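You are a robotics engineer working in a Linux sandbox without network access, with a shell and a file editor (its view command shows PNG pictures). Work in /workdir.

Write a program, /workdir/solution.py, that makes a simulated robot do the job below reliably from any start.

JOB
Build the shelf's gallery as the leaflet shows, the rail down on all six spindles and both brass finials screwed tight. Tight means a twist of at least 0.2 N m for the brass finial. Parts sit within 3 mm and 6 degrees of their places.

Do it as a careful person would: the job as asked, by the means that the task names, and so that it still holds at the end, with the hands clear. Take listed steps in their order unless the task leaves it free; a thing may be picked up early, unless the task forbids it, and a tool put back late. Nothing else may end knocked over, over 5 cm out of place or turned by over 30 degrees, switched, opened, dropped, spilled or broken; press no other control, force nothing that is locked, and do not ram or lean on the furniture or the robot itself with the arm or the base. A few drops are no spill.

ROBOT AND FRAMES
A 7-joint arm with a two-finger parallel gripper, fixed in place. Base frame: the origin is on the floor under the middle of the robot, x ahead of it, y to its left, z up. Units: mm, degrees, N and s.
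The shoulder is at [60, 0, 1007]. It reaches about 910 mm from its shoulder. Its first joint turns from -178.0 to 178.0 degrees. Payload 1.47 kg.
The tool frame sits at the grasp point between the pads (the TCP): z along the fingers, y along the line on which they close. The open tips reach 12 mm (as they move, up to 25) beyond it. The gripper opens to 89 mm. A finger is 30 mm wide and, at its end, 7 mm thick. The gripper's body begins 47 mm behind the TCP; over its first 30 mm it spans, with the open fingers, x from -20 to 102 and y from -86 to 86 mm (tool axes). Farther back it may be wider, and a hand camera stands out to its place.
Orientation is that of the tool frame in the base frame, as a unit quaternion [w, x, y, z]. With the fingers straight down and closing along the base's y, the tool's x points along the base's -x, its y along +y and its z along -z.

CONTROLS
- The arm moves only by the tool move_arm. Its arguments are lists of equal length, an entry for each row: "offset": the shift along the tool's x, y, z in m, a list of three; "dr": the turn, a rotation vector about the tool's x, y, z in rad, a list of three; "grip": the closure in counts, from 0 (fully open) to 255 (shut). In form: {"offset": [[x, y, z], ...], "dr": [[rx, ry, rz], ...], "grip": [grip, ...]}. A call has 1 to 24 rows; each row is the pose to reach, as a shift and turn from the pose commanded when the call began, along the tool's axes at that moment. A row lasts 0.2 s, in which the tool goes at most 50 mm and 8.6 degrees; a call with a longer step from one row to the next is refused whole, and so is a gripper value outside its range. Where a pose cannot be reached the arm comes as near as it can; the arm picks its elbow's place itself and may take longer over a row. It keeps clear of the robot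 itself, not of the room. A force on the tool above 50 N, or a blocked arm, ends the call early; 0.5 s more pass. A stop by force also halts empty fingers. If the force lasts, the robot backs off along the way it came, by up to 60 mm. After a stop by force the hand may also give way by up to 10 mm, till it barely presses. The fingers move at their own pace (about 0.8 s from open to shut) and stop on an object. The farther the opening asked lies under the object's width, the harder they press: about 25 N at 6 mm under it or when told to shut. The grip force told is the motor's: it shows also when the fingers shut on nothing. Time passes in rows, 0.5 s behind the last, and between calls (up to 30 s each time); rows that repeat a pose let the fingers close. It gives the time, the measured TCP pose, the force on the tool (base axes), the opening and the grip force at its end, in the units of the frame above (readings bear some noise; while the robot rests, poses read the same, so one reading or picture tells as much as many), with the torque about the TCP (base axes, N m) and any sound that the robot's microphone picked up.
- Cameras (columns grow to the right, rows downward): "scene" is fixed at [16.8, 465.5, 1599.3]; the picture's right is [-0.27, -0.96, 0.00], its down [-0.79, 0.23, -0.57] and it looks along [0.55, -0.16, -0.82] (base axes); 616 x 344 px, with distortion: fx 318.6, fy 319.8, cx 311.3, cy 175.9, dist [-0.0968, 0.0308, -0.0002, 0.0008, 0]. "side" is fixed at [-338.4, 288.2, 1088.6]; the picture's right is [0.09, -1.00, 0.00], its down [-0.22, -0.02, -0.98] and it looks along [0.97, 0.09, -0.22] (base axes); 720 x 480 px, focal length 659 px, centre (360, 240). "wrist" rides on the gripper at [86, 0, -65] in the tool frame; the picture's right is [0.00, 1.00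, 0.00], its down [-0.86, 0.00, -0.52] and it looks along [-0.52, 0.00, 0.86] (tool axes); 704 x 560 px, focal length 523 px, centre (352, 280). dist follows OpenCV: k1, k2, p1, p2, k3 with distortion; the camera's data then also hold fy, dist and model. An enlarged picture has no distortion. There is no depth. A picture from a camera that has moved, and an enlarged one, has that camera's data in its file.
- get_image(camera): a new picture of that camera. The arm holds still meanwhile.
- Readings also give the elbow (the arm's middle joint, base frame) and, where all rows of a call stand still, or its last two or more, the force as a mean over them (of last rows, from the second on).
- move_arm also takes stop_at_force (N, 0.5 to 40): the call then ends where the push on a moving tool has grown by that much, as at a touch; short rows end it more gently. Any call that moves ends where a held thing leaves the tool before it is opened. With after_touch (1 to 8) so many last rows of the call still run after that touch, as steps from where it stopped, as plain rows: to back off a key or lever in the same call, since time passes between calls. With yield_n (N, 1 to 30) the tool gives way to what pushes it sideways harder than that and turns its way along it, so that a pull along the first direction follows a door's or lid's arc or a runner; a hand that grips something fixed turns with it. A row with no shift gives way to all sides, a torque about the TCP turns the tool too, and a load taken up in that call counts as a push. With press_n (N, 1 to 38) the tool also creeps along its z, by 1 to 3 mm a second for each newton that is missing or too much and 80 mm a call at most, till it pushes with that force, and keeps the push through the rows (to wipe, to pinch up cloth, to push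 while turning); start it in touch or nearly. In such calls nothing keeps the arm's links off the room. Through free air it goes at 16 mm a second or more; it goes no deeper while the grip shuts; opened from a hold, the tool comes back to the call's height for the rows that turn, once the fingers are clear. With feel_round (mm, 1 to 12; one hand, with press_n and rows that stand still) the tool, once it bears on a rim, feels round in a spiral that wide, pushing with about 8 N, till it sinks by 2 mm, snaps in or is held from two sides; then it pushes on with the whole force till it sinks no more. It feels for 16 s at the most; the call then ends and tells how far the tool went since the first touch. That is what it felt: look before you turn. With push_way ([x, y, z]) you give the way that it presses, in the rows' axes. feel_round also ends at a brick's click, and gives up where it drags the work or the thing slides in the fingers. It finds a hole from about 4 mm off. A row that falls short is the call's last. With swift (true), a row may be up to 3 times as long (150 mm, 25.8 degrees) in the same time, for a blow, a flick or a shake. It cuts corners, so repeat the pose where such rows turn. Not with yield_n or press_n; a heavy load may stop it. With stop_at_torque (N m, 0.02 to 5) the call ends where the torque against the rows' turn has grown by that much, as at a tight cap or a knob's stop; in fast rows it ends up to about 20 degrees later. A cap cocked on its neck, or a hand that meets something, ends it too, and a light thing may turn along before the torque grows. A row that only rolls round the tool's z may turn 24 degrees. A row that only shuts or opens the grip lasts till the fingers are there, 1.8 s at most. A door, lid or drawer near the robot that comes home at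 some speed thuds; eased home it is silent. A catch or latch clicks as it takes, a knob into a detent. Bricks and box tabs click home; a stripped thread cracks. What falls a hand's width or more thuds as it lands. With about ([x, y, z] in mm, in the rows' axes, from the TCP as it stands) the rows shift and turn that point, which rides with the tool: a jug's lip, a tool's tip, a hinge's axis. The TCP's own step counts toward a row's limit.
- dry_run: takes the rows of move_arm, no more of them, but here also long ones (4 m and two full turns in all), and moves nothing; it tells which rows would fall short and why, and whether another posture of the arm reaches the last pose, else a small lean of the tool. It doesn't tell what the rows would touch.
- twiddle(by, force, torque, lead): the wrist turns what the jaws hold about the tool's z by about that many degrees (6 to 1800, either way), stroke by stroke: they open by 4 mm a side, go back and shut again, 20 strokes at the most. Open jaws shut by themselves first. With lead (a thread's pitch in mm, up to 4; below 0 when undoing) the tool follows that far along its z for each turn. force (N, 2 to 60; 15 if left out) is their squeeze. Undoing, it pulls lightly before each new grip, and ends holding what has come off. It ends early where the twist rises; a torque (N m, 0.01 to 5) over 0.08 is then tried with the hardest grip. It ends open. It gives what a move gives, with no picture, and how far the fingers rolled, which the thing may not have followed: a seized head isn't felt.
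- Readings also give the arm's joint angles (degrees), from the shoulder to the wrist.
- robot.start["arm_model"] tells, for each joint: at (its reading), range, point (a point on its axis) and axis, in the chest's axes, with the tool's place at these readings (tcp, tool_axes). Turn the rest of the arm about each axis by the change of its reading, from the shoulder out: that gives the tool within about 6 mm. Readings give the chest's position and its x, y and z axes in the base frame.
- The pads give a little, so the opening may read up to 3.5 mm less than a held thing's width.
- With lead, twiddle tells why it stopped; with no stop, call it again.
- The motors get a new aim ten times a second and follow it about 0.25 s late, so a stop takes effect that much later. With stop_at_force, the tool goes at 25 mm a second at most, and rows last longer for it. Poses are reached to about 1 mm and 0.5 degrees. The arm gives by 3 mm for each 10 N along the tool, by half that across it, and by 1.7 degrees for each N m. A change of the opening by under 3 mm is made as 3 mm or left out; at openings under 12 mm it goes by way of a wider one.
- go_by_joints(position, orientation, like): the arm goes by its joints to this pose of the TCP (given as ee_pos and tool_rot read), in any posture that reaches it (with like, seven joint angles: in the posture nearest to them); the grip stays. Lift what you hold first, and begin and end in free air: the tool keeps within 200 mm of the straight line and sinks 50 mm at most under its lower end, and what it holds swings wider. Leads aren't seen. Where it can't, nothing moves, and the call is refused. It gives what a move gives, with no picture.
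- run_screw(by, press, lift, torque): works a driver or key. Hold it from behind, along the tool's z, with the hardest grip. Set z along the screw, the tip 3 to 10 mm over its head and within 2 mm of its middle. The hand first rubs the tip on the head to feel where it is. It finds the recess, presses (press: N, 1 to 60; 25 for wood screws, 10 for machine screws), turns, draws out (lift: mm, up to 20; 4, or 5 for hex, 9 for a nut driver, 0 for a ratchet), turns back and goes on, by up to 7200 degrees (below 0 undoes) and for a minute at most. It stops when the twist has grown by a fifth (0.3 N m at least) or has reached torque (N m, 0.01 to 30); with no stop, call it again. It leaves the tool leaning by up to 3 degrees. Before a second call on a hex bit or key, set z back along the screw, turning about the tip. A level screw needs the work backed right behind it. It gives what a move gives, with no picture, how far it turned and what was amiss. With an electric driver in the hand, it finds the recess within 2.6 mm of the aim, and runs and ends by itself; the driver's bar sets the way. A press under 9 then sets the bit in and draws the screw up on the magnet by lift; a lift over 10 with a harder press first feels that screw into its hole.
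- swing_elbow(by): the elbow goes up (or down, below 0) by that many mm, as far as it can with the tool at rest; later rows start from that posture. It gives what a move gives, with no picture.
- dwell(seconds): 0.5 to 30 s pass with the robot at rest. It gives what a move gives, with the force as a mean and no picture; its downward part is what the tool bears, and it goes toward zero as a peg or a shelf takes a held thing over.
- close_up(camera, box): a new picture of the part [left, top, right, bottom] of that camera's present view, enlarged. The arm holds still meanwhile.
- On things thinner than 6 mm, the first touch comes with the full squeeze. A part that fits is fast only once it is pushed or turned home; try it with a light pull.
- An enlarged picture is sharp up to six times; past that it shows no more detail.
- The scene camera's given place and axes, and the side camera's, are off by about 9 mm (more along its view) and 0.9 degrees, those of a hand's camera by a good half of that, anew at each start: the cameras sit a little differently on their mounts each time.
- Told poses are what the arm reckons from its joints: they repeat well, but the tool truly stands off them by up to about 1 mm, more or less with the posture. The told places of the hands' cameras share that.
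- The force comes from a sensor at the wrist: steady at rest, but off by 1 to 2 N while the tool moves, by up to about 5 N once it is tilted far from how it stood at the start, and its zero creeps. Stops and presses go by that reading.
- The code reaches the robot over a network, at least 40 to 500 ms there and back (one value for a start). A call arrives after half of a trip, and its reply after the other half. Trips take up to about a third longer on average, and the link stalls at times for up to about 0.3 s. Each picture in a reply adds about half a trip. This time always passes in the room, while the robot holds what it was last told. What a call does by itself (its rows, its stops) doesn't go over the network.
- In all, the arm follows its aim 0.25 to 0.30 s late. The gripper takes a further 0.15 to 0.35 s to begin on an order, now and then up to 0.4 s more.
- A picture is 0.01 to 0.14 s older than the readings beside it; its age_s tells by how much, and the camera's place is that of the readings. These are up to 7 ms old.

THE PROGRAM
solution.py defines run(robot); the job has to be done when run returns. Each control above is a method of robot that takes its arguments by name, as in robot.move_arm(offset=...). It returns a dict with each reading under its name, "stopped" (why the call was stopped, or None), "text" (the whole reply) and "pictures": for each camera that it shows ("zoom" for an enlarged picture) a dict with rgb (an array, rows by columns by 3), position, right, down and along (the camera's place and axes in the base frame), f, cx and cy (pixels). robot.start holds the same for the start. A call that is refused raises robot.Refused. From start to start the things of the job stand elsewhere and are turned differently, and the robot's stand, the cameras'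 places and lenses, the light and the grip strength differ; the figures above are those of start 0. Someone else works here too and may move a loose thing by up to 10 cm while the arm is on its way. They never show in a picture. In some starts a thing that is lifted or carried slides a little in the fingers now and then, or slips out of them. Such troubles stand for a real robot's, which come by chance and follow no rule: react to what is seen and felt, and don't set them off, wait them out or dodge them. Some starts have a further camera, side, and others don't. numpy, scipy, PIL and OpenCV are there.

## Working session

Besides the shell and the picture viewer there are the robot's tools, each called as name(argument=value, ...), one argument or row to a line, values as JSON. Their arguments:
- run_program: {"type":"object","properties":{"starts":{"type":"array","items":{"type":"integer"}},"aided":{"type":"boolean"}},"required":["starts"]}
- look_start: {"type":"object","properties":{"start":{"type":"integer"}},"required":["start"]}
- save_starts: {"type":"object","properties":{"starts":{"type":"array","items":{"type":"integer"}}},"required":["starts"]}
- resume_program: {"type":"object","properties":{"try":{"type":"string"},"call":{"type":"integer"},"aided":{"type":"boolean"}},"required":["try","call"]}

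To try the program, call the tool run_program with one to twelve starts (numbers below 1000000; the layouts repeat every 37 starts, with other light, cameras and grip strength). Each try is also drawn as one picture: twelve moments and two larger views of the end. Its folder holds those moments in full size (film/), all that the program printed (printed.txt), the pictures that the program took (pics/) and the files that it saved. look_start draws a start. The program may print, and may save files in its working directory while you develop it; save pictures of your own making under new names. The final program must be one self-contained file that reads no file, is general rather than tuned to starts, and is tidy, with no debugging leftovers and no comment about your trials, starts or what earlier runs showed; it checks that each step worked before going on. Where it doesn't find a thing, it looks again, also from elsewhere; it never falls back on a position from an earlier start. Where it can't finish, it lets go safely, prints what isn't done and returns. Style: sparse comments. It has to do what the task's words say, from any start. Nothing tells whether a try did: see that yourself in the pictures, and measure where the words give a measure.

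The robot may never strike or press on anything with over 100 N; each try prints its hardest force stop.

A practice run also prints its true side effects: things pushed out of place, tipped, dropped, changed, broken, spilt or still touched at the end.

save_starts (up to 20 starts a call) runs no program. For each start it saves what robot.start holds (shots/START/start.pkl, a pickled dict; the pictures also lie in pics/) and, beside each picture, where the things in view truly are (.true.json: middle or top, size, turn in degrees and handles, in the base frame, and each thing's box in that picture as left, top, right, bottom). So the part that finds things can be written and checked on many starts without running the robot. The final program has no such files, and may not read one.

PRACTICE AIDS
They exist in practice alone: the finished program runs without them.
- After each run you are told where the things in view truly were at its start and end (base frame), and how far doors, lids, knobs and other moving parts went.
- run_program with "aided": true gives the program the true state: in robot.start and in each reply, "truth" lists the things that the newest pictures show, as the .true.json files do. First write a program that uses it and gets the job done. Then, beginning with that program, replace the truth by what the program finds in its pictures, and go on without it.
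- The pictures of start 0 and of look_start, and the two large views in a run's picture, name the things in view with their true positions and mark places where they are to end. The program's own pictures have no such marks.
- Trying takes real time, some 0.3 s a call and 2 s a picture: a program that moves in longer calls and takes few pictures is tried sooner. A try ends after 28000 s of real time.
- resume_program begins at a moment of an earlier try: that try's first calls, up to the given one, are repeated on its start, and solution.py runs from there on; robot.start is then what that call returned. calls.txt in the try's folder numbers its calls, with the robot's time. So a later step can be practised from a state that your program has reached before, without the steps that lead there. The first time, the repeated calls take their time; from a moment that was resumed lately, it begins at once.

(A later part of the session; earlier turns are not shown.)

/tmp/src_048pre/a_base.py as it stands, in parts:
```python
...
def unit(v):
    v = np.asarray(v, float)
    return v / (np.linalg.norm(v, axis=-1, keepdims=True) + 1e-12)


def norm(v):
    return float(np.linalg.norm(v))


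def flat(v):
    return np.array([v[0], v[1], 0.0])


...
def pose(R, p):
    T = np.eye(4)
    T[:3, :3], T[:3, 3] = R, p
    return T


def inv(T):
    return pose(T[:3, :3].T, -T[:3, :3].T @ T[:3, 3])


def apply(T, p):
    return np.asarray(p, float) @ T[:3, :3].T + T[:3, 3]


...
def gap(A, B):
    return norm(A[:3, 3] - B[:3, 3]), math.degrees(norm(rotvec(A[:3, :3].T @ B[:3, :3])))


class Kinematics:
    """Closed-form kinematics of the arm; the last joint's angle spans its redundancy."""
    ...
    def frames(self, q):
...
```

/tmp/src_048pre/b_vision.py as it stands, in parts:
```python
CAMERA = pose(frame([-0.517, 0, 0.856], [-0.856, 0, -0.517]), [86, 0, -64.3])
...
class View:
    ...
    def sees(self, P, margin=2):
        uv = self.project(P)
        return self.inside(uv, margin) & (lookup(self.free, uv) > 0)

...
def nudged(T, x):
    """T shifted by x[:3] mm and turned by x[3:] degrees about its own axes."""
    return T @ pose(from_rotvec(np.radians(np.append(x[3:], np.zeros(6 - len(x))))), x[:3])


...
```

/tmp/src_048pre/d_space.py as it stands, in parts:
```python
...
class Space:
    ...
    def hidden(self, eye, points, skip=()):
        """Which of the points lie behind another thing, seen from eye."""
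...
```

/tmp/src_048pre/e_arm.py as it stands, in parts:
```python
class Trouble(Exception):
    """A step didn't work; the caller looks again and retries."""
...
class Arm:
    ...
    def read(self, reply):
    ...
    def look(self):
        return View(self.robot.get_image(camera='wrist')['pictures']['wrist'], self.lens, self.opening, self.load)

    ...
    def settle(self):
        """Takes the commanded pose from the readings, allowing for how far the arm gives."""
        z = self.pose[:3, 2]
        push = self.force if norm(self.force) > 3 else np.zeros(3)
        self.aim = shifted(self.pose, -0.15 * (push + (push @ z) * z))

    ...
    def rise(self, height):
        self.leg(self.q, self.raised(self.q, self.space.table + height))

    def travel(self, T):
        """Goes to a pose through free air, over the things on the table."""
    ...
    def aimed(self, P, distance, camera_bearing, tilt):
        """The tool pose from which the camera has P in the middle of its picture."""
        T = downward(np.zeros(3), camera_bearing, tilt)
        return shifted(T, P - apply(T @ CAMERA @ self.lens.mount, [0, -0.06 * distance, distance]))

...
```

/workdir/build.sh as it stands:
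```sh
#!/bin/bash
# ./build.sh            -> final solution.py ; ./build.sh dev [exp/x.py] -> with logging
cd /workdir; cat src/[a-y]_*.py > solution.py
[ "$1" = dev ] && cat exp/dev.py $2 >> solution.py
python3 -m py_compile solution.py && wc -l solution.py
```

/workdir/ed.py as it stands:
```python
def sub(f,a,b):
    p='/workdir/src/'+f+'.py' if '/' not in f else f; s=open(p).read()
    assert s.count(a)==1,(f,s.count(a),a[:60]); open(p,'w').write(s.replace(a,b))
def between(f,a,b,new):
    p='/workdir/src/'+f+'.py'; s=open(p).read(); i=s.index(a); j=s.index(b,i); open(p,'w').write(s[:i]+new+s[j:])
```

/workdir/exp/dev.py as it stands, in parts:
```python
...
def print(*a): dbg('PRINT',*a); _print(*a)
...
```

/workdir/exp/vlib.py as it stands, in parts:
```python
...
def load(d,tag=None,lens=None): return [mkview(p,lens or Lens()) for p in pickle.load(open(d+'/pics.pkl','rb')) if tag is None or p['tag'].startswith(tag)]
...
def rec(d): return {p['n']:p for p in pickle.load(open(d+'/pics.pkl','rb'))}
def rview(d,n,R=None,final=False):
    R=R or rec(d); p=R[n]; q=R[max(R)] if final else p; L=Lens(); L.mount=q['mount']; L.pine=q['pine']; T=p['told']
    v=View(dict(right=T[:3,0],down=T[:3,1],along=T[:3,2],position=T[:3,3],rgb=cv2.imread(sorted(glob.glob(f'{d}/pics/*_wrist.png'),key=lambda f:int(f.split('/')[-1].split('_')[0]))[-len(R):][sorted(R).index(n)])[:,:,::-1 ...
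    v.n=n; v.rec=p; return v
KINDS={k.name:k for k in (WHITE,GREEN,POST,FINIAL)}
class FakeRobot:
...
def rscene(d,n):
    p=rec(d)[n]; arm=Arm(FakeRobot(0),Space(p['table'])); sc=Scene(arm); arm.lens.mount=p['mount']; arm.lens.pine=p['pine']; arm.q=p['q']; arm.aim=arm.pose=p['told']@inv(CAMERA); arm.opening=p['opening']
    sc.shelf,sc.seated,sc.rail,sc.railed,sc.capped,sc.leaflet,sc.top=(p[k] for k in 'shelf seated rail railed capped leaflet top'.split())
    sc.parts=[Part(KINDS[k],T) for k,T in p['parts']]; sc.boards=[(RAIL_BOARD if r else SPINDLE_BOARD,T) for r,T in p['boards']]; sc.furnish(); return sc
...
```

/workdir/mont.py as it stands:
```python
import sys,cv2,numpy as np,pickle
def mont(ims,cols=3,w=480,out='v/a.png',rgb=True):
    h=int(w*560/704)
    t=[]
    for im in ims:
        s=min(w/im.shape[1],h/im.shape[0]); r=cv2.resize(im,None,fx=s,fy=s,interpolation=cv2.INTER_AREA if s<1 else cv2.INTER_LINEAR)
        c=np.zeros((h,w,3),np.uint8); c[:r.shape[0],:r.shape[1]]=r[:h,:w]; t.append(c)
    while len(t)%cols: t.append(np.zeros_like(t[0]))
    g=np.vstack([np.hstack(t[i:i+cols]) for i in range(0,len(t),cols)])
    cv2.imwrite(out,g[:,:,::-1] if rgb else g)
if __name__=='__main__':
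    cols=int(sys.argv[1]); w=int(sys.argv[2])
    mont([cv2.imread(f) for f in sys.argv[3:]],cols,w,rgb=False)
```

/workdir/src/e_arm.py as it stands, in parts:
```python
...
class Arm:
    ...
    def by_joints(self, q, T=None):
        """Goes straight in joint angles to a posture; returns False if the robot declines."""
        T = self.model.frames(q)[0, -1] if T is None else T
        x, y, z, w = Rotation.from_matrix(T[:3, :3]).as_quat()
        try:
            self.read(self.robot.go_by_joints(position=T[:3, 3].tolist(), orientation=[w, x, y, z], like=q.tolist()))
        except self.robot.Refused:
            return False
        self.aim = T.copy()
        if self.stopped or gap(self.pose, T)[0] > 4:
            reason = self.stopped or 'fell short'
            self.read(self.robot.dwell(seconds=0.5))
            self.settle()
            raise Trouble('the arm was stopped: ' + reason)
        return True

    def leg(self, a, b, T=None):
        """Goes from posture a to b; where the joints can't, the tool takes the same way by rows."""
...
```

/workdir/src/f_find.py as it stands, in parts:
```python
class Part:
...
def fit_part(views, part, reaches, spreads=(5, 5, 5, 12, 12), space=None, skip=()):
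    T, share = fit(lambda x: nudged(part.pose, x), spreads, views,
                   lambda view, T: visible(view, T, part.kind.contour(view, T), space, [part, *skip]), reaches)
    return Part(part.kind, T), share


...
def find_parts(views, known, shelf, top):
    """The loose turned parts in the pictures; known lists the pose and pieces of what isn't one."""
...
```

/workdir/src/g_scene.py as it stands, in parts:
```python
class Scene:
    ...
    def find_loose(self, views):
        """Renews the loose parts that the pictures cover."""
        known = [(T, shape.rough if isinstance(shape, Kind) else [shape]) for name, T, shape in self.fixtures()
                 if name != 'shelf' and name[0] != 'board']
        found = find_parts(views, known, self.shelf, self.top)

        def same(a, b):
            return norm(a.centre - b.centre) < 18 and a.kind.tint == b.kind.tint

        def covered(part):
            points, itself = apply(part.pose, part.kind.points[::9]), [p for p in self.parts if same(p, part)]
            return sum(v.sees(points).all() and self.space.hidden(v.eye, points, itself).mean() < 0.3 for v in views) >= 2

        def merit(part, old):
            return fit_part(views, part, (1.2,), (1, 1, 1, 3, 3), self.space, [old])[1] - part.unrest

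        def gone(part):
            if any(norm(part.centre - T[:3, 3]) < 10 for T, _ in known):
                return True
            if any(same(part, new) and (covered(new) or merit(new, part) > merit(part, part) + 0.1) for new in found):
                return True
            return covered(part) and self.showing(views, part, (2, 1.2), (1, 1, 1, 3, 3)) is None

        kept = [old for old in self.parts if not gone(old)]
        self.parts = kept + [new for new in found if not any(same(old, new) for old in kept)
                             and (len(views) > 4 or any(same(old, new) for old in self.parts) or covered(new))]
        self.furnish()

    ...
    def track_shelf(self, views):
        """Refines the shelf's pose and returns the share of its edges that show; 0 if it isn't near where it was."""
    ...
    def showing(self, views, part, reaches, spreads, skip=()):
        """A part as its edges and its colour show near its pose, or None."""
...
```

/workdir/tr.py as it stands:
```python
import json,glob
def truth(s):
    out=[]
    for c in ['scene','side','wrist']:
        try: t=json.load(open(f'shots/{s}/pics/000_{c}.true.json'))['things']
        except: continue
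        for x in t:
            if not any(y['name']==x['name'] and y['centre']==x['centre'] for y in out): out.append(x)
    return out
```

View /workdir/v/a.png

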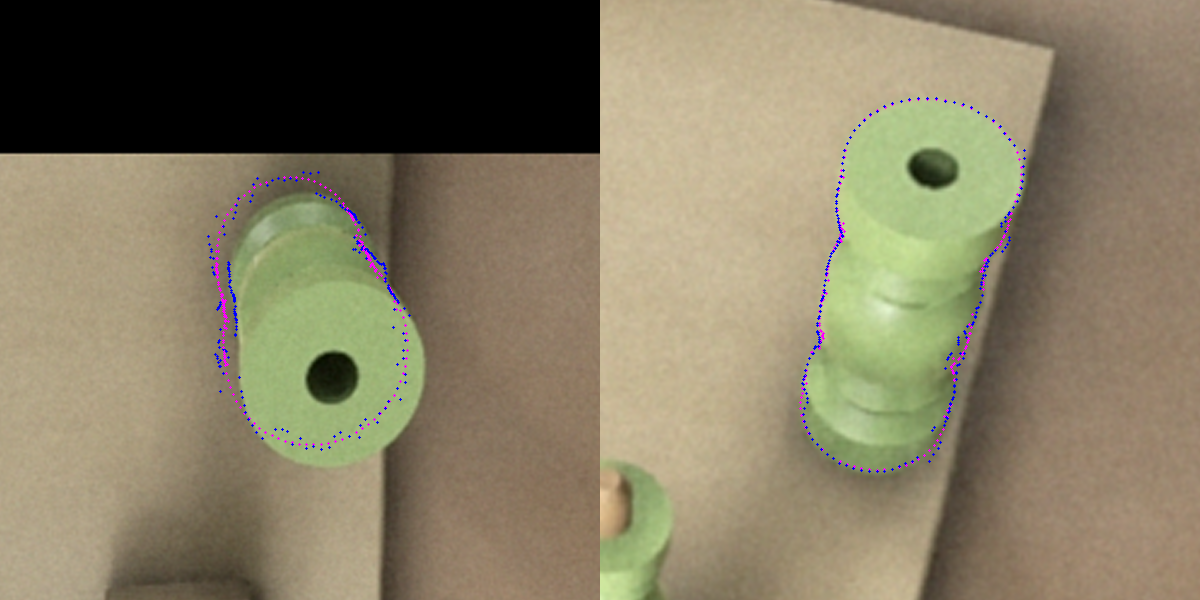

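```bash
cd /workdir && cat > /tmp/a.py <<'E'
exec(open('exp/vlib.py').read())
for d in sorted(glob.glob('runs/047_*')+glob.glob('runs/046_*')):
    R=rec(d); s=d.split('start')[1]; M=Kinematics(FakeRobot(0).start)
    calls={int(l.split()[0]):(float(l.split()[1]),l.split()[3]) for l in open(d+'/calls.txt') if l[0].isdigit()}
    rows=[]
    for n,p in R.items():
        T=M.frames(p['q'])[0,-1]; D=(p['told']@inv(CAMERA))[:3,3]-T[:3,3]
        rows.append((*D,calls[n][0]-calls[n-1][0],calls[n-1][1]=='go_by_joints'))
    A=np.array(rows); e=np.linalg.norm(A[:,:3]-np.median(A[:,:3],0),axis=1); J=A[:,4]>0
    ages=[__import__('json').load(open(f)).get('age_s') for f in sorted(glob.glob(d+'/pics/*_wrist.json'))[1:]]
    print(d[5:],'dt %.2f'%np.median(A[:,3]),'moved joints',np.percentile(e[J],[50,90,100]),'rows',np.percentile(e[~J],[50,100]),'age',None if not ages or ages[0] is None else np.percentile(ages,[0,50,100]))
E
python3 /tmp/a.py; ls runs/047_start85/pics | head -4; cat runs/047_start85/pics/$(ls runs/047_start85/pics | grep json | sed -n 6p) | head -c 600
```

```text
046_start29 dt 0.10 moved joints [0.62 1.06 2.76] rows [0.56 0.72] age [0.02 0.04 0.05]
046_start59 dt 0.10 moved joints [0.64 1.06 1.54] rows [0.69 1.19] age [0.01 0.03 0.05]
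046_start62 dt 0.30 moved joints [0.67 1.12 2.27] rows [0.84 1.18] age [0.02 0.04 0.05]
046_start70 dt 0.10 moved joints [0.67 1.23 2.53] rows [0.57 1.05] age [0.07 0.09 0.1 ]
046_start72 dt 0.10 moved joints [0.59 1.13 2.14] rows [0.73 1.18] age [0.01 0.03 0.05]
046_start74 dt 0.10 moved joints [0.76 1.31 2.47] rows [0.56 1.26] age [0.07 0.09 0.11]
046_start75 dt 0.10 moved joints [0.64 1.31 2.5 ] rows [0.65 1.39] age [0.01 0.03 0.05]
046_start76 dt 0.30 moved joints [0.66 1.24 1.9 ] rows [0.59 1.36] age [0.01 0.03 0.05]
046_start77 dt 0.20 moved joints [0.64 1.12 2.11] rows [0.75 1.34] age [0.01 0.03 0.04]
046_start78 dt 0.40 moved joints [0.77 1.29 1.78] rows [0.8  1.16] age [0.02 0.04 0.05]
046_start79 dt 0.10 moved joints [0.66 1.26 3.12] rows [0.58 1.01] age [0.1  0.12 0.14]
046_start80 dt 0.30 moved joints [0.72 1.33 2.5 ] rows [0.53 0.77] age [0.02 0.04 0.05]
047_start67 dt 0.30 moved joints [0.7  1.3  1.95] rows [0.68 0.94] age [0.08 0.1  0.12]
047_start70 dt 0.10 moved joints [0.62 1.14 3.39] rows [0.88 1.7 ] age [0.07 0.09 0.1 ]
047_start73 dt 0.10 moved joints [0.69 1.23 2.37] rows [0.71 0.87] age [0.1  0.12 0.13]
047_start76 dt 0.35 moved joints [0.66 1.14 1.93] rows [0.5  1.08] age [0.02 0.03 0.05]
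047_start81 dt 0.30 moved joints [0.7  1.17 2.46] rows [0.65 1.1 ] age [0.09 0.11 0.12]
047_start82 dt 0.10 moved joints [0.72 1.2  2.35] rows [0.63 1.13] age [0.01 0.03 0.04]
047_start83 dt 0.50 moved joints [0.64 1.27 2.22] rows [0.6  0.86] age [0.02 0.04 0.05]
047_start84 dt 0.20 moved joints [0.64 1.12 1.73] rows [0.77 1.31] age [0.02 0.04 0.06]
047_start85 dt 0.30 moved joints [0.76 1.26 2.24] rows [0.71 1.  ] age [0.02 0.03 0.05]
047_start87 dt 0.20 moved joints [0.65 1.21 2.54] rows [0.68 1.21] age [0.02 0.04 0.06]
047_start88 dt 0.10 moved joints [0.74 1.18 2.06] rows [0.8  1.49] age [0.02 0.04 0.05]
047_start89 dt 0.10 moved joints [0.64 1.04 3.  ] rows [0.64 1.6 ] age [0.01 0.03 0.05]
000_scene.json
000_scene.png
000_side.json
000_side.png
{"position": [568.0, 54.4, 1190.5], "right": [0.1117, -0.9937, -0.0011], "down": [-0.9884, -0.1113, 0.1043], "along": [-0.1038, -0.0106, -0.9945], "f": 522.6, "cx": 352.0, "cy": 280.0, "age_s": 0.022}
```

```bash
cd /workdir && cat > exp/x.py <<'E'
def main(job):
    arm=job.arm; arm.rise(320); rng=np.random.default_rng(1)
    for i in range(14):
        P=np.array([rng.uniform(380,640),rng.uniform(-50,300),760]); T=arm.aimed(P,rng.uniform(230,300),rng.uniform(-90,90),rng.uniform(0,45))
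        try: arm.travel(T)
        except Trouble as e: _print(e); continue
        p0=arm.pose.copy(); a=arm.look(); b=arm.look(); arm.read(arm.robot.dwell(seconds=1.0)); c=arm.look()
        g=lambda v: cv2.cvtColor(v.rgb,cv2.COLOR_RGB2GRAY).astype(np.float32)[:330]
        def sh(v):
            W=np.eye(2,3,dtype=np.float32); cv2.findTransformECC(g(c),g(v),W,cv2.MOTION_EUCLIDEAN); return np.round(W@[352,200,1]-[352,200],1)
        _print(i,'reply',np.round(gap(p0,c.tool),2),'pic1',np.round(gap(a.tool,c.tool),2),sh(a),'pic2',np.round(gap(b.tool,c.tool),2),sh(b))
E
./build.sh dev exp/x.py
```

```text
2309 solution.py
```

run_program(
  starts=[85,79],
  aided=true,
)

```text
start 85: the program ran to its end; ended at 87 s after 71 calls; force stops 0; side effects: none; picture: runs/049_start85/film.png
truly, at the start (base frame, mm): pine shelf board middle [477.0, 397.0, 791.0], turned 137.0 degrees; white gallery spindle middle [150.0, 637.0, 787.0], turned -51.0 degrees; green gallery spindle middle [194.0, 583.0, 787.0], turned -51.0 degrees; white gallery spindle middle [197.0, 675.0, 787.0], turned -51.0 degrees; gallery post middle [269.0, 662.0, 777.0], turned 121.0 degrees; white gallery spindle middle [653.0, 134.0, 787.0], turned -39.0 degrees; green gallery spindle middle [708.0, 91.0, 787.0], turned -39.0 degrees; white gallery spindle middle [691.0, 181.0, 787.0], turned -39.0 degrees; gallery post middle [771.0, 129.0, 777.0], turned 133.0 degrees; gallery rail middle [253.0, 365.0, 763.0], turned 130.0 degrees; brass finial middle [106.0, 546.0, 752.0], turned -150.0 degrees; brass finial middle [740.0, 306.0, 752.0], turned -60.0 degrees; rail board middle [353.0, 313.0, 748.0], turned -37.0 degrees; spindle board middle [215.0, 644.0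, 749.0], turned -51.0 degrees
truly, at the end (base frame, mm): pine shelf board middle [477.0, 397.0, 791.0], turned 137.0 degrees; white gallery spindle middle [150.0, 637.0, 787.0], turned -51.0 degrees; green gallery spindle middle [194.0, 583.0, 787.0], turned -51.0 degrees; white gallery spindle middle [197.0, 675.0, 787.0], turned -51.0 degrees; gallery post middle [269.0, 662.0, 777.0], turned 121.0 degrees; white gallery spindle middle [653.0, 134.0, 787.0], turned -39.0 degrees; green gallery spindle middle [708.0, 91.0, 787.0], turned -39.0 degrees; white gallery spindle middle [691.0, 181.0, 787.0], turned -39.0 degrees; gallery post middle [771.0, 129.0, 777.0], turned 133.0 degrees; gallery rail middle [253.0, 365.0, 763.0], turned 130.0 degrees; brass finial middle [106.0, 546.0, 752.0], turned -150.0 degrees; brass finial middle [740.0, 306.0, 752.0], turned -60.0 degrees; rail board middle [353.0, 313.0, 748.0], turned -37.0 degrees; baluster board middle [715.0, 155.0, 749.0], turned -39.0 degrees
0 reply [0.64 0.35] pic1 [0.53 0.45] [ 0.  -0.4] pic2 [0.41 0.49] [ 0.2 -0.1]
1 reply [1.  0.1] pic1 [0.2  0.03] [0.2 0.1] pic2 [0.09 0.01] [-0. -0.]
2 reply [0.58 0.07] pic1 [0.15 0.02] [-0.2 -0.2] pic2 [0.1  0.01] [ 0.1 -0. ]
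3 reply [0.76 0.11] pic1 [0.07 0.03] [-0.   0.1] pic2 [0.09 0.01] [-0.1 -0. ]
4 reply [0.63 0.09] pic1 [0.05 0.03] [-0.   0.2] pic2 [0.11 0.01] [0.1 0.1]
5 reply [0.84 0.07] pic1 [0.11 0.02] [0.2 0.1] pic2 [0.1 0. ] [ 0. -0.]
6 reply [1.04 0.09] pic1 [0.23 0.02] [-0.2 -0.1] pic2 [0.15 0.01] [-0.1 -0. ]
7 reply [0.81 0.17] pic1 [0.17 0.03] [-0.   0.1] pic2 [0.09 0.01] [-0.   0.1]
8 reply [1.42 0.09] pic1 [0.19 0.03] [ 0.3 -0.2] pic2 [0.1  0.01] [ 0.2 -0. ]
9 reply [0.3  0.05] pic1 [0.14 0.02] [ 0.  -0.2] pic2 [0.   0.01] [-0. -0.]
10 reply [0.98 0.09] pic1 [0.12 0.02] [-0.2 -0.1] pic2 [0. 0.] [0.  0.1]
11 reply [0.59 0.14] pic1 [0.53 0.01] [ 0.4 -0.4] pic2 [0.1 0. ] [ 0.1 -0.1]
12 reply [0.47 0.08] pic1 [0.3  0.07] [-0.1  0.1] pic2 [0.14 0.  ] [-0. -0.]
13 reply [0.8  0.07] pic1 [0.09 0.05] [0.2 0.2] pic2 [0.02 0.01] [-0.   0.1]

start 79: the program ran to its end; ended at 79 s after 71 calls; force stops 0; side effects: none; picture: runs/049_start79/film.png
truly, at the start (base frame, mm): pine shelf board middle [470.0, 345.0, 791.0], turned -46.0 degrees; white gallery spindle middle [95.0, 512.0, 787.0], turned -54.0 degrees; green gallery spindle middle [136.0, 456.0, 787.0], turned -54.0 degrees; white gallery spindle middle [143.0, 548.0, 787.0], turned -54.0 degrees; gallery post middle [227.0, 583.0, 777.0], turned -143.0 degrees; white gallery spindle middle [603.0, 82.0, 787.0], turned -50.0 degrees; green gallery spindle middle [648.0, 28.0, 787.0], turned -50.0 degrees; white gallery spindle middle [648.0, 121.0, 787.0], turned -50.0 degrees; gallery post middle [839.0, 113.0, 768.0], turned 97.0 degrees; gallery rail middle [325.0, 254.0, 761.0], turned -62.0 degrees; brass finial middle [177.0, 653.0, 754.0], turned 137.0 degrees; brass finial middle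 [734.0, 127.0, 761.0], turned -118.0 degrees; baluster board middle [667.0, 91.0, 749.0], turned -50.0 degrees
truly, at the end (base frame, mm): pine shelf board middle [470.0, 345.0, 791.0], turned -46.0 degrees; white gallery spindle middle [95.0, 512.0, 787.0], turned -54.0 degrees; green gallery spindle middle [136.0, 456.0, 787.0], turned -54.0 degrees; white gallery spindle middle [143.0, 548.0, 787.0], turned -54.0 degrees; gallery post middle [227.0, 583.0, 777.0], turned -143.0 degrees; white gallery spindle middle [603.0, 82.0, 787.0], turned -50.0 degrees; green gallery spindle middle [648.0, 28.0, 787.0], turned -50.0 degrees; white gallery spindle middle [648.0, 121.0, 787.0], turned -50.0 degrees; gallery post middle [839.0, 113.0, 768.0], turned 97.0 degrees; gallery rail middle [325.0, 254.0, 761.0], turned -62.0 degrees; brass finial middle [177.0, 653.0, 754.0], turned 137.0 degrees; brass finial middle [734.0, 127.0, 761.0], turned -118.0 degrees; rail board middle [372.0, 227.0, 748.0], turned -42.0 degrees; baluster board middle [667.0, 91.0, 749.0], turned -50.0 degrees
0 reply [1.06 0.07] pic1 [0.28 0.08] [-0.3  0.4] pic2 [0.15 0.03] [0.  0.5]
1 reply [0.98 0.24] pic1 [0.09 0.07] [-0.1  0.4] pic2 [0.1  0.03] [-0.2  0.1]
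2 reply [0.72 0.1 ] pic1 [0.31 0.02] [-0.2 -0.6] pic2 [0.14 0.01] [-0.3 -0.3]
3 reply [0.84 0.18] pic1 [0.18 0.04] [-0.3  0.2] pic2 [0.22 0.02] [-0.2  0.1]
4 reply [1.29 0.09] pic1 [0.13 0.05] [-0.3  0.5] pic2 [0.08 0.02] [-0.1  0. ]
5 reply [0.93 0.13] pic1 [0.24 0.05] [ 0.7 -0. ] pic2 [0.02 0.02] [ 0.4 -0.1]
6 reply [0.81 0.11] pic1 [0.1  0.02] [-0.3 -0.1] pic2 [0.02 0.01] [-0.1 -0. ]
7 reply [1.12 0.27] pic1 [0.2  0.06] [-0.5  0.1] pic2 [0.1  0.02] [-0.3  0.2]
8 reply [0.72 0.1 ] pic1 [0.3  0.04] [ 0.3 -0.2] pic2 [0.12 0.01] [ 0.1 -0.1]
9 reply [1.02 0.16] pic1 [0.11 0.03] [-0.3  0.3] pic2 [0.08 0.01] [-0.  -0.2]
10 reply [0.75 0.18] pic1 [0.12 0.01] [-0.2 -0.2] pic2 [0.01 0.01] [-0.1 -0.1]
11 reply [0.82 0.1 ] pic1 [0.26 0.03] [ 0.2 -0. ] pic2 [0.13 0.01] [ 0.2 -0.2]
12 reply [0.67 0.34] pic1 [0.41 0.06] [0.2 0. ] pic2 [0.14 0.01] [ 0.2 -0.1]
13 reply [1.43 0.1 ] pic1 [0.25 0.09] [0.1 0.4] pic2 [0.11 0.03] [0.3 0.3]
```

```bash
cd /workdir && cat > /tmp/a.py <<'E'
exec(open('exp/vlib.py').read())
from multiprocessing import Pool
def one(d):
    R=rec(d); L=open(d+'/log.txt').read(); S=[]
    for m in re.finditer(r'< inspect (.*)@\[(.*?)\]/(\d+) share (\S+) .*\[(\d+), (\d+)\]',L):
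        a,b=int(m[5]),int(m[6]); nx=min(n for n in R if n>b); P=np.array(m[2].split(),float)
        ps=[Part(KINDS[k],T) for k,T in R[nx]['parts'] if norm(T[:3,3]-P)<1]
        if not ps: continue
        vs=[rview(d,a,R),rview(d,b,R)]; c=[fit_part([v],ps[0],(3,1.5,0.8),(3,3,3,3,3)) for v in vs]
        if min(s for _,s in c)>0.6: S.append([(v.told,apply(v.back,p.centre)) for v,(p,_) in zip(vs,c)]+[float(m[4]),R[a]['q'],R[b]['q']])
    M=R[max(R)]['mount']
    def miss(x):
        out=[]
        for (Ta,ca),(Tb,cb),*_ in S:
            A,B=Ta@nudged(M,x),Tb@nudged(M,x); n=unit(np.cross(A[:3,:3]@ca,B[:3,:3]@cb)); out.append(n@(A[:3,3]-B[:3,3]))
        return np.array(out)
    r=least_squares(lambda x:np.r_[miss(x)/0.4,x/[2,2,2,.5,.5,.5]],np.zeros(6))
    return '%s rms %.2f max %.2f -> %.2f  x %s  shares %s'%(d[5:],np.sqrt(np.mean(miss(np.zeros(6))**2)),np.abs(miss(np.zeros(6))).max(),np.sqrt(np.mean(miss(r.x)**2)),r.x,np.sort([s[2] for s in S])[:3])
for s in Pool(2).imap(one,sorted(glob.glob('runs/047_*')+glob.glob('runs/046_*'))): print(s)
E
python3 /tmp/a.py
```

```text
046_start29 rms 0.31 max 0.59 -> 0.28  x [-0.17 -0.19  0.1   0.04  0.04  0.07]  shares [0.72 0.74 0.77]
046_start59 rms 0.25 max 0.68 -> 0.24  x [-0.1   0.1   0.04 -0.02  0.01  0.04]  shares [0.68 0.7  0.74]
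046_start62 rms 0.33 max 0.57 -> 0.26  x [-0.24  0.36  0.14 -0.11  0.02  0.02]  shares [0.68 0.68 0.68]
046_start70 rms 0.34 max 0.57 -> 0.26  x [ 0.08  0.13  0.03 -0.03  0.03  0.02]  shares [0.6  0.72 0.77]
046_start72 rms 0.23 max 0.39 -> 0.19  x [ 0.14  0.07  0.05 -0.03 -0.01 -0.04]  shares [0.72 0.75 0.77]
046_start74 rms 0.39 max 1.01 -> 0.39  x [ 0.08 -0.13  0.14 -0.02 -0.01  0.05]  shares [0.57 0.62 0.73]
046_start75 rms 0.34 max 0.58 -> 0.30  x [-0.12 -0.05  0.06  0.03 -0.01  0.03]  shares [0.76 0.79 0.81]
046_start76 rms 0.22 max 0.37 -> 0.22  x [-0.01 -0.   -0.01  0.01  0.    0.02]  shares [0.69 0.71 0.77]
046_start77 rms 0.25 max 0.48 -> 0.22  x [-0.01  0.11  0.05 -0.02 -0.02 -0.03]  shares [0.72 0.72 0.73]
046_start78 rms 0.24 max 0.52 -> 0.23  x [ 0.09  0.03  0.04 -0.01 -0.01 -0.04]  shares [0.82 0.82 0.83]
046_start79 rms 0.44 max 1.16 -> 0.40  x [ 0.22 -0.01  0.17 -0.04 -0.09 -0.07]  shares [0.62 0.67 0.71]
046_start80 rms 0.20 max 0.39 -> 0.17  x [-0.11 -0.08  0.01 -0.    0.   -0.02]  shares [0.65 0.67 0.78]
047_start67 rms 0.32 max 0.71 -> 0.30  x [-0.16  0.01 -0.   -0.04  0.02  0.03]  shares [0.65 0.7  0.72]
047_start70 rms 0.32 max 0.81 -> 0.31  x [ 0.15  0.2   0.02  0.02 -0.05 -0.03]  shares [0.67 0.71 0.73]
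047_start73 rms 0.50 max 1.23 -> 0.43  x [ 0.27 -0.46  0.27  0.01 -0.01 -0.15]  shares [0.55 0.59 0.69]
047_start76 rms 0.23 max 0.40 -> 0.18  x [ 0.12  0.14  0.03 -0.02 -0.01 -0.01]  shares [0.66 0.67 0.71]
047_start81 rms 0.22 max 0.45 -> 0.21  x [ 0.12  0.07  0.06  0.01 -0.03 -0.08]  shares [0.69 0.7  0.7 ]
047_start82 rms 0.20 max 0.38 -> 0.18  x [-0.11 -0.1  -0.04  0.05  0.02  0.02]  shares [0.7  0.75 0.75]
047_start83 rms 0.31 max 0.82 -> 0.31  x [ 0.05  0.    0.14 -0.01 -0.02  0.1 ]  shares [0.72 0.73 0.74]
047_start84 rms 0.25 max 0.47 -> 0.23  x [-0.05 -0.01 -0.01  0.04 -0.01  0.06]  shares [0.66 0.7  0.76]
047_start85 rms 0.75 max 1.60 -> 0.73  x [ 0.05 -0.26  0.88  0.01 -0.03 -0.1 ]  shares [0.53 0.55 0.56]
047_start87 rms 0.41 max 0.89 -> 0.41  x [ 0.1   0.07  0.19  0.01 -0.04  0.07]  shares [0.58 0.69 0.69]
047_start88 rms 0.28 max 0.46 -> 0.17  x [-0.03  0.23  0.03 -0.06 -0.03 -0.  ]  shares [0.73 0.75 0.75]
047_start89 rms 0.17 max 0.29 -> 0.15  x [-0.04 -0.01 -0.   -0.01 -0.02  0.01]  shares [0.75 0.77 0.79]
```

```bash
cd /workdir && cat > /tmp/e.py <<'E'
from ed import *
sub('g_scene','''            return covered(part) and self.showing(views, part, (2, 1.2), (1, 1, 1, 3, 3)) is None
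''','''            shows = (self.showing([view], part, (2, 1.2), (1, 1, 1, 3, 3)) is not None for view in views)
            return covered(part) and sum(shows) < 2
''')
between('e_arm','        if self.stopped or gap(self.pose, T)[0] > 4:','        return True\n\n    def leg','''        reason = self.stopped
        if reason or gap(self.pose, T)[0] > 2.5:
            self.read(self.robot.dwell(seconds=0.5))
        if reason or gap(self.pose, T)[0] > 4:
            self.settle()
            raise Trouble('the arm was stopped: ' + (reason or 'fell short'))
''')
E
PYTHONPATH=. python3 /tmp/e.py && cat > /tmp/a.py <<'E'
exec(open('/workdir/exp/vlib.py').read())
from multiprocessing import Pool
def one(d):
    R=rec(d); ns=sorted(R); out=[]; L=open(d+'/log.txt').read(); past=[]
    for m in re.finditer(r'< inspect .*\[(\d+), (\d+)\]',L):
        a,b=int(m[1]),int(m[2]); sc=rscene(d,b); views=[rview(d,a,R),rview(d,b,R)]
        T=[(t['name'],np.array(t.get('centre') or t.get('middle'))) for n in (a,b) for t in R[n]['truth']]
        ghosts=[g for g in past if all(norm(g.centre-p.centre)>18 for p in sc.parts)]
        for part in sc.parts+ghosts:
            pts=apply(part.pose,part.kind.points[::9])
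            if sum(v.sees(pts).all() and sc.space.hidden(v.eye,pts,[part]).mean()<0.3 for v in views)<2: continue
            off=min(norm(c-part.centre) for n,c in T)
            out.append((d[5:],b,part.kind.name,round(off,1),sc.showing(views, part, (2, 1.2), (1, 1, 1, 3, 3)) is not None,sum(sc.showing([v], part, (2, 1.2), (1, 1, 1, 3, 3)) is not None for v in views)))
        past+=[p for p in sc.parts if all(norm(p.centre-g.centre)>10 for g in past)]
    return out
A=sum(Pool(2).map(one,sorted(glob.glob('runs/047_*')+glob.glob('runs/046_*'))),[])
real=[a for a in A if a[3]<5.5]; fake=[a for a in A if a[3]>9]
print(len(real),len(fake))
print('real missed',[a for a in real if not a[4] or a[5]<2]); print('fake kept',[a for a in fake if a[4] or a[5]>0])
E
python3 /tmp/a.py
```

```text
434 226
real missed [('046_start72', 73, 'finial', 5.3, False, 0), ('046_start72', 290, 'finial', 5.3, True, 1), ('046_start74', 203, 'finial', 4.4, False, 1), ('047_start81', 79, 'white spindle', 1.9, True, 1), ('047_start81', 212, 'white spindle', 1.4, True, 1), ('047_start85', 163, 'post', 1.6, False, 2), ('047_start89', 135, 'white spindle', 1.1, True, 1), ('047_start89', 157, 'white spindle', 1.1, False, 1)]
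fake kept []
```

```bash
cd /workdir && cat > /tmp/e.py <<'E'
from ed import *
sub('g_scene','''            shows = (self.showing([view], part, (2, 1.2), (1, 1, 1, 3, 3)) is not None for view in views)
            return covered(part) and sum(shows) < 2
''','''            return covered(part) and not any(self.showing([view], part, (2, 1.2), (1, 1, 1, 3, 3)) for view in views)
''')
sub('g_scene','''        found = find_parts(views, known, self.shelf, self.top)
''','''        found = [part for part in find_parts(views, known, self.shelf, self.top)
                 if norm(flat(part.centre - self.arm.model.shoulder)) < 890]
''')
E
PYTHONPATH=. python3 /tmp/e.py && cat > /tmp/a.py <<'E'
exec(open('/workdir/exp/vlib.py').read())
# shelf tracking regression on the mis-tracked views of 047_start70
d='runs/047_start70'; R=rec(d); L=open(d+'/log.txt').read()
for m in re.finditer(r'< track_shelf (\w+) share (\S+) .*\[([\d, ]+)\]',L):
    ns=[int(x) for x in m[3].split(',')]
    if ns[0]<400 or ns[0]>720: continue
    if len(ns)==3: ns=[n for n in sorted(R) if n>=ns[0]][:9 if R[ns[0]]['told'][2,3]>1120 else 4]
    sc=rscene(d,ns[0]); vs=[rview(d,n,R) for n in ns]; t0=time.time(); s=sc.track_shelf(vs)
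    t=[t for t in R[ns[0]]['truth'] if 'pine' in t['name']][0]
    print(ns[0],len(ns),'share %.2f'%s,'err',apply(sc.shelf,[0,35,0])[:2]-t['centre'][:2],'%.0fs'%(time.time()-t0))
E
python3 /tmp/a.py
```

```text
436 9 share 0.64 err [ 0.14 -1.18] 4s
454 9 share 0.72 err [ 0.24 -1.34] 4s
520 9 share 0.62 err [ 0.5  -2.02] 4s
538 9 share 0.79 err [ 0.06 -1.39] 4s
602 1 share 0.67 err [ 1.02 -0.9 ] 0s
604 2 share 0.76 err [ 0.66 -0.79] 1s
609 1 share 0.64 err [ 0.76 -0.6 ] 0s
611 2 share 0.77 err [ 0.61 -0.76] 1s
620 1 share 0.68 err [ 0.73 -0.76] 0s
622 2 share 0.74 err [ 0.86 -0.79] 1s
631 1 share 0.55 err [ 0.72 -1.33] 1s
633 2 share 0.72 err [ 0.36 -1.35] 2s
642 1 share 0.60 err [ 0.59 -1.42] 1s
644 2 share 0.69 err [ 0.52 -1.97] 1s
653 1 share 0.58 err [ 1.11 -0.9 ] 1s
655 2 share 0.68 err [ 0.93 -1.06] 1s
672 9 share 0.70 err [ 0.61 -1.28] 5s
690 9 share 0.75 err [ 0.85 -1.37] 5s
```

```bash
cd /workdir && ./build.sh dev && rm -rf /tmp/src_050 && cp -r src /tmp/src_050
```

```text
2300 solution.py
```

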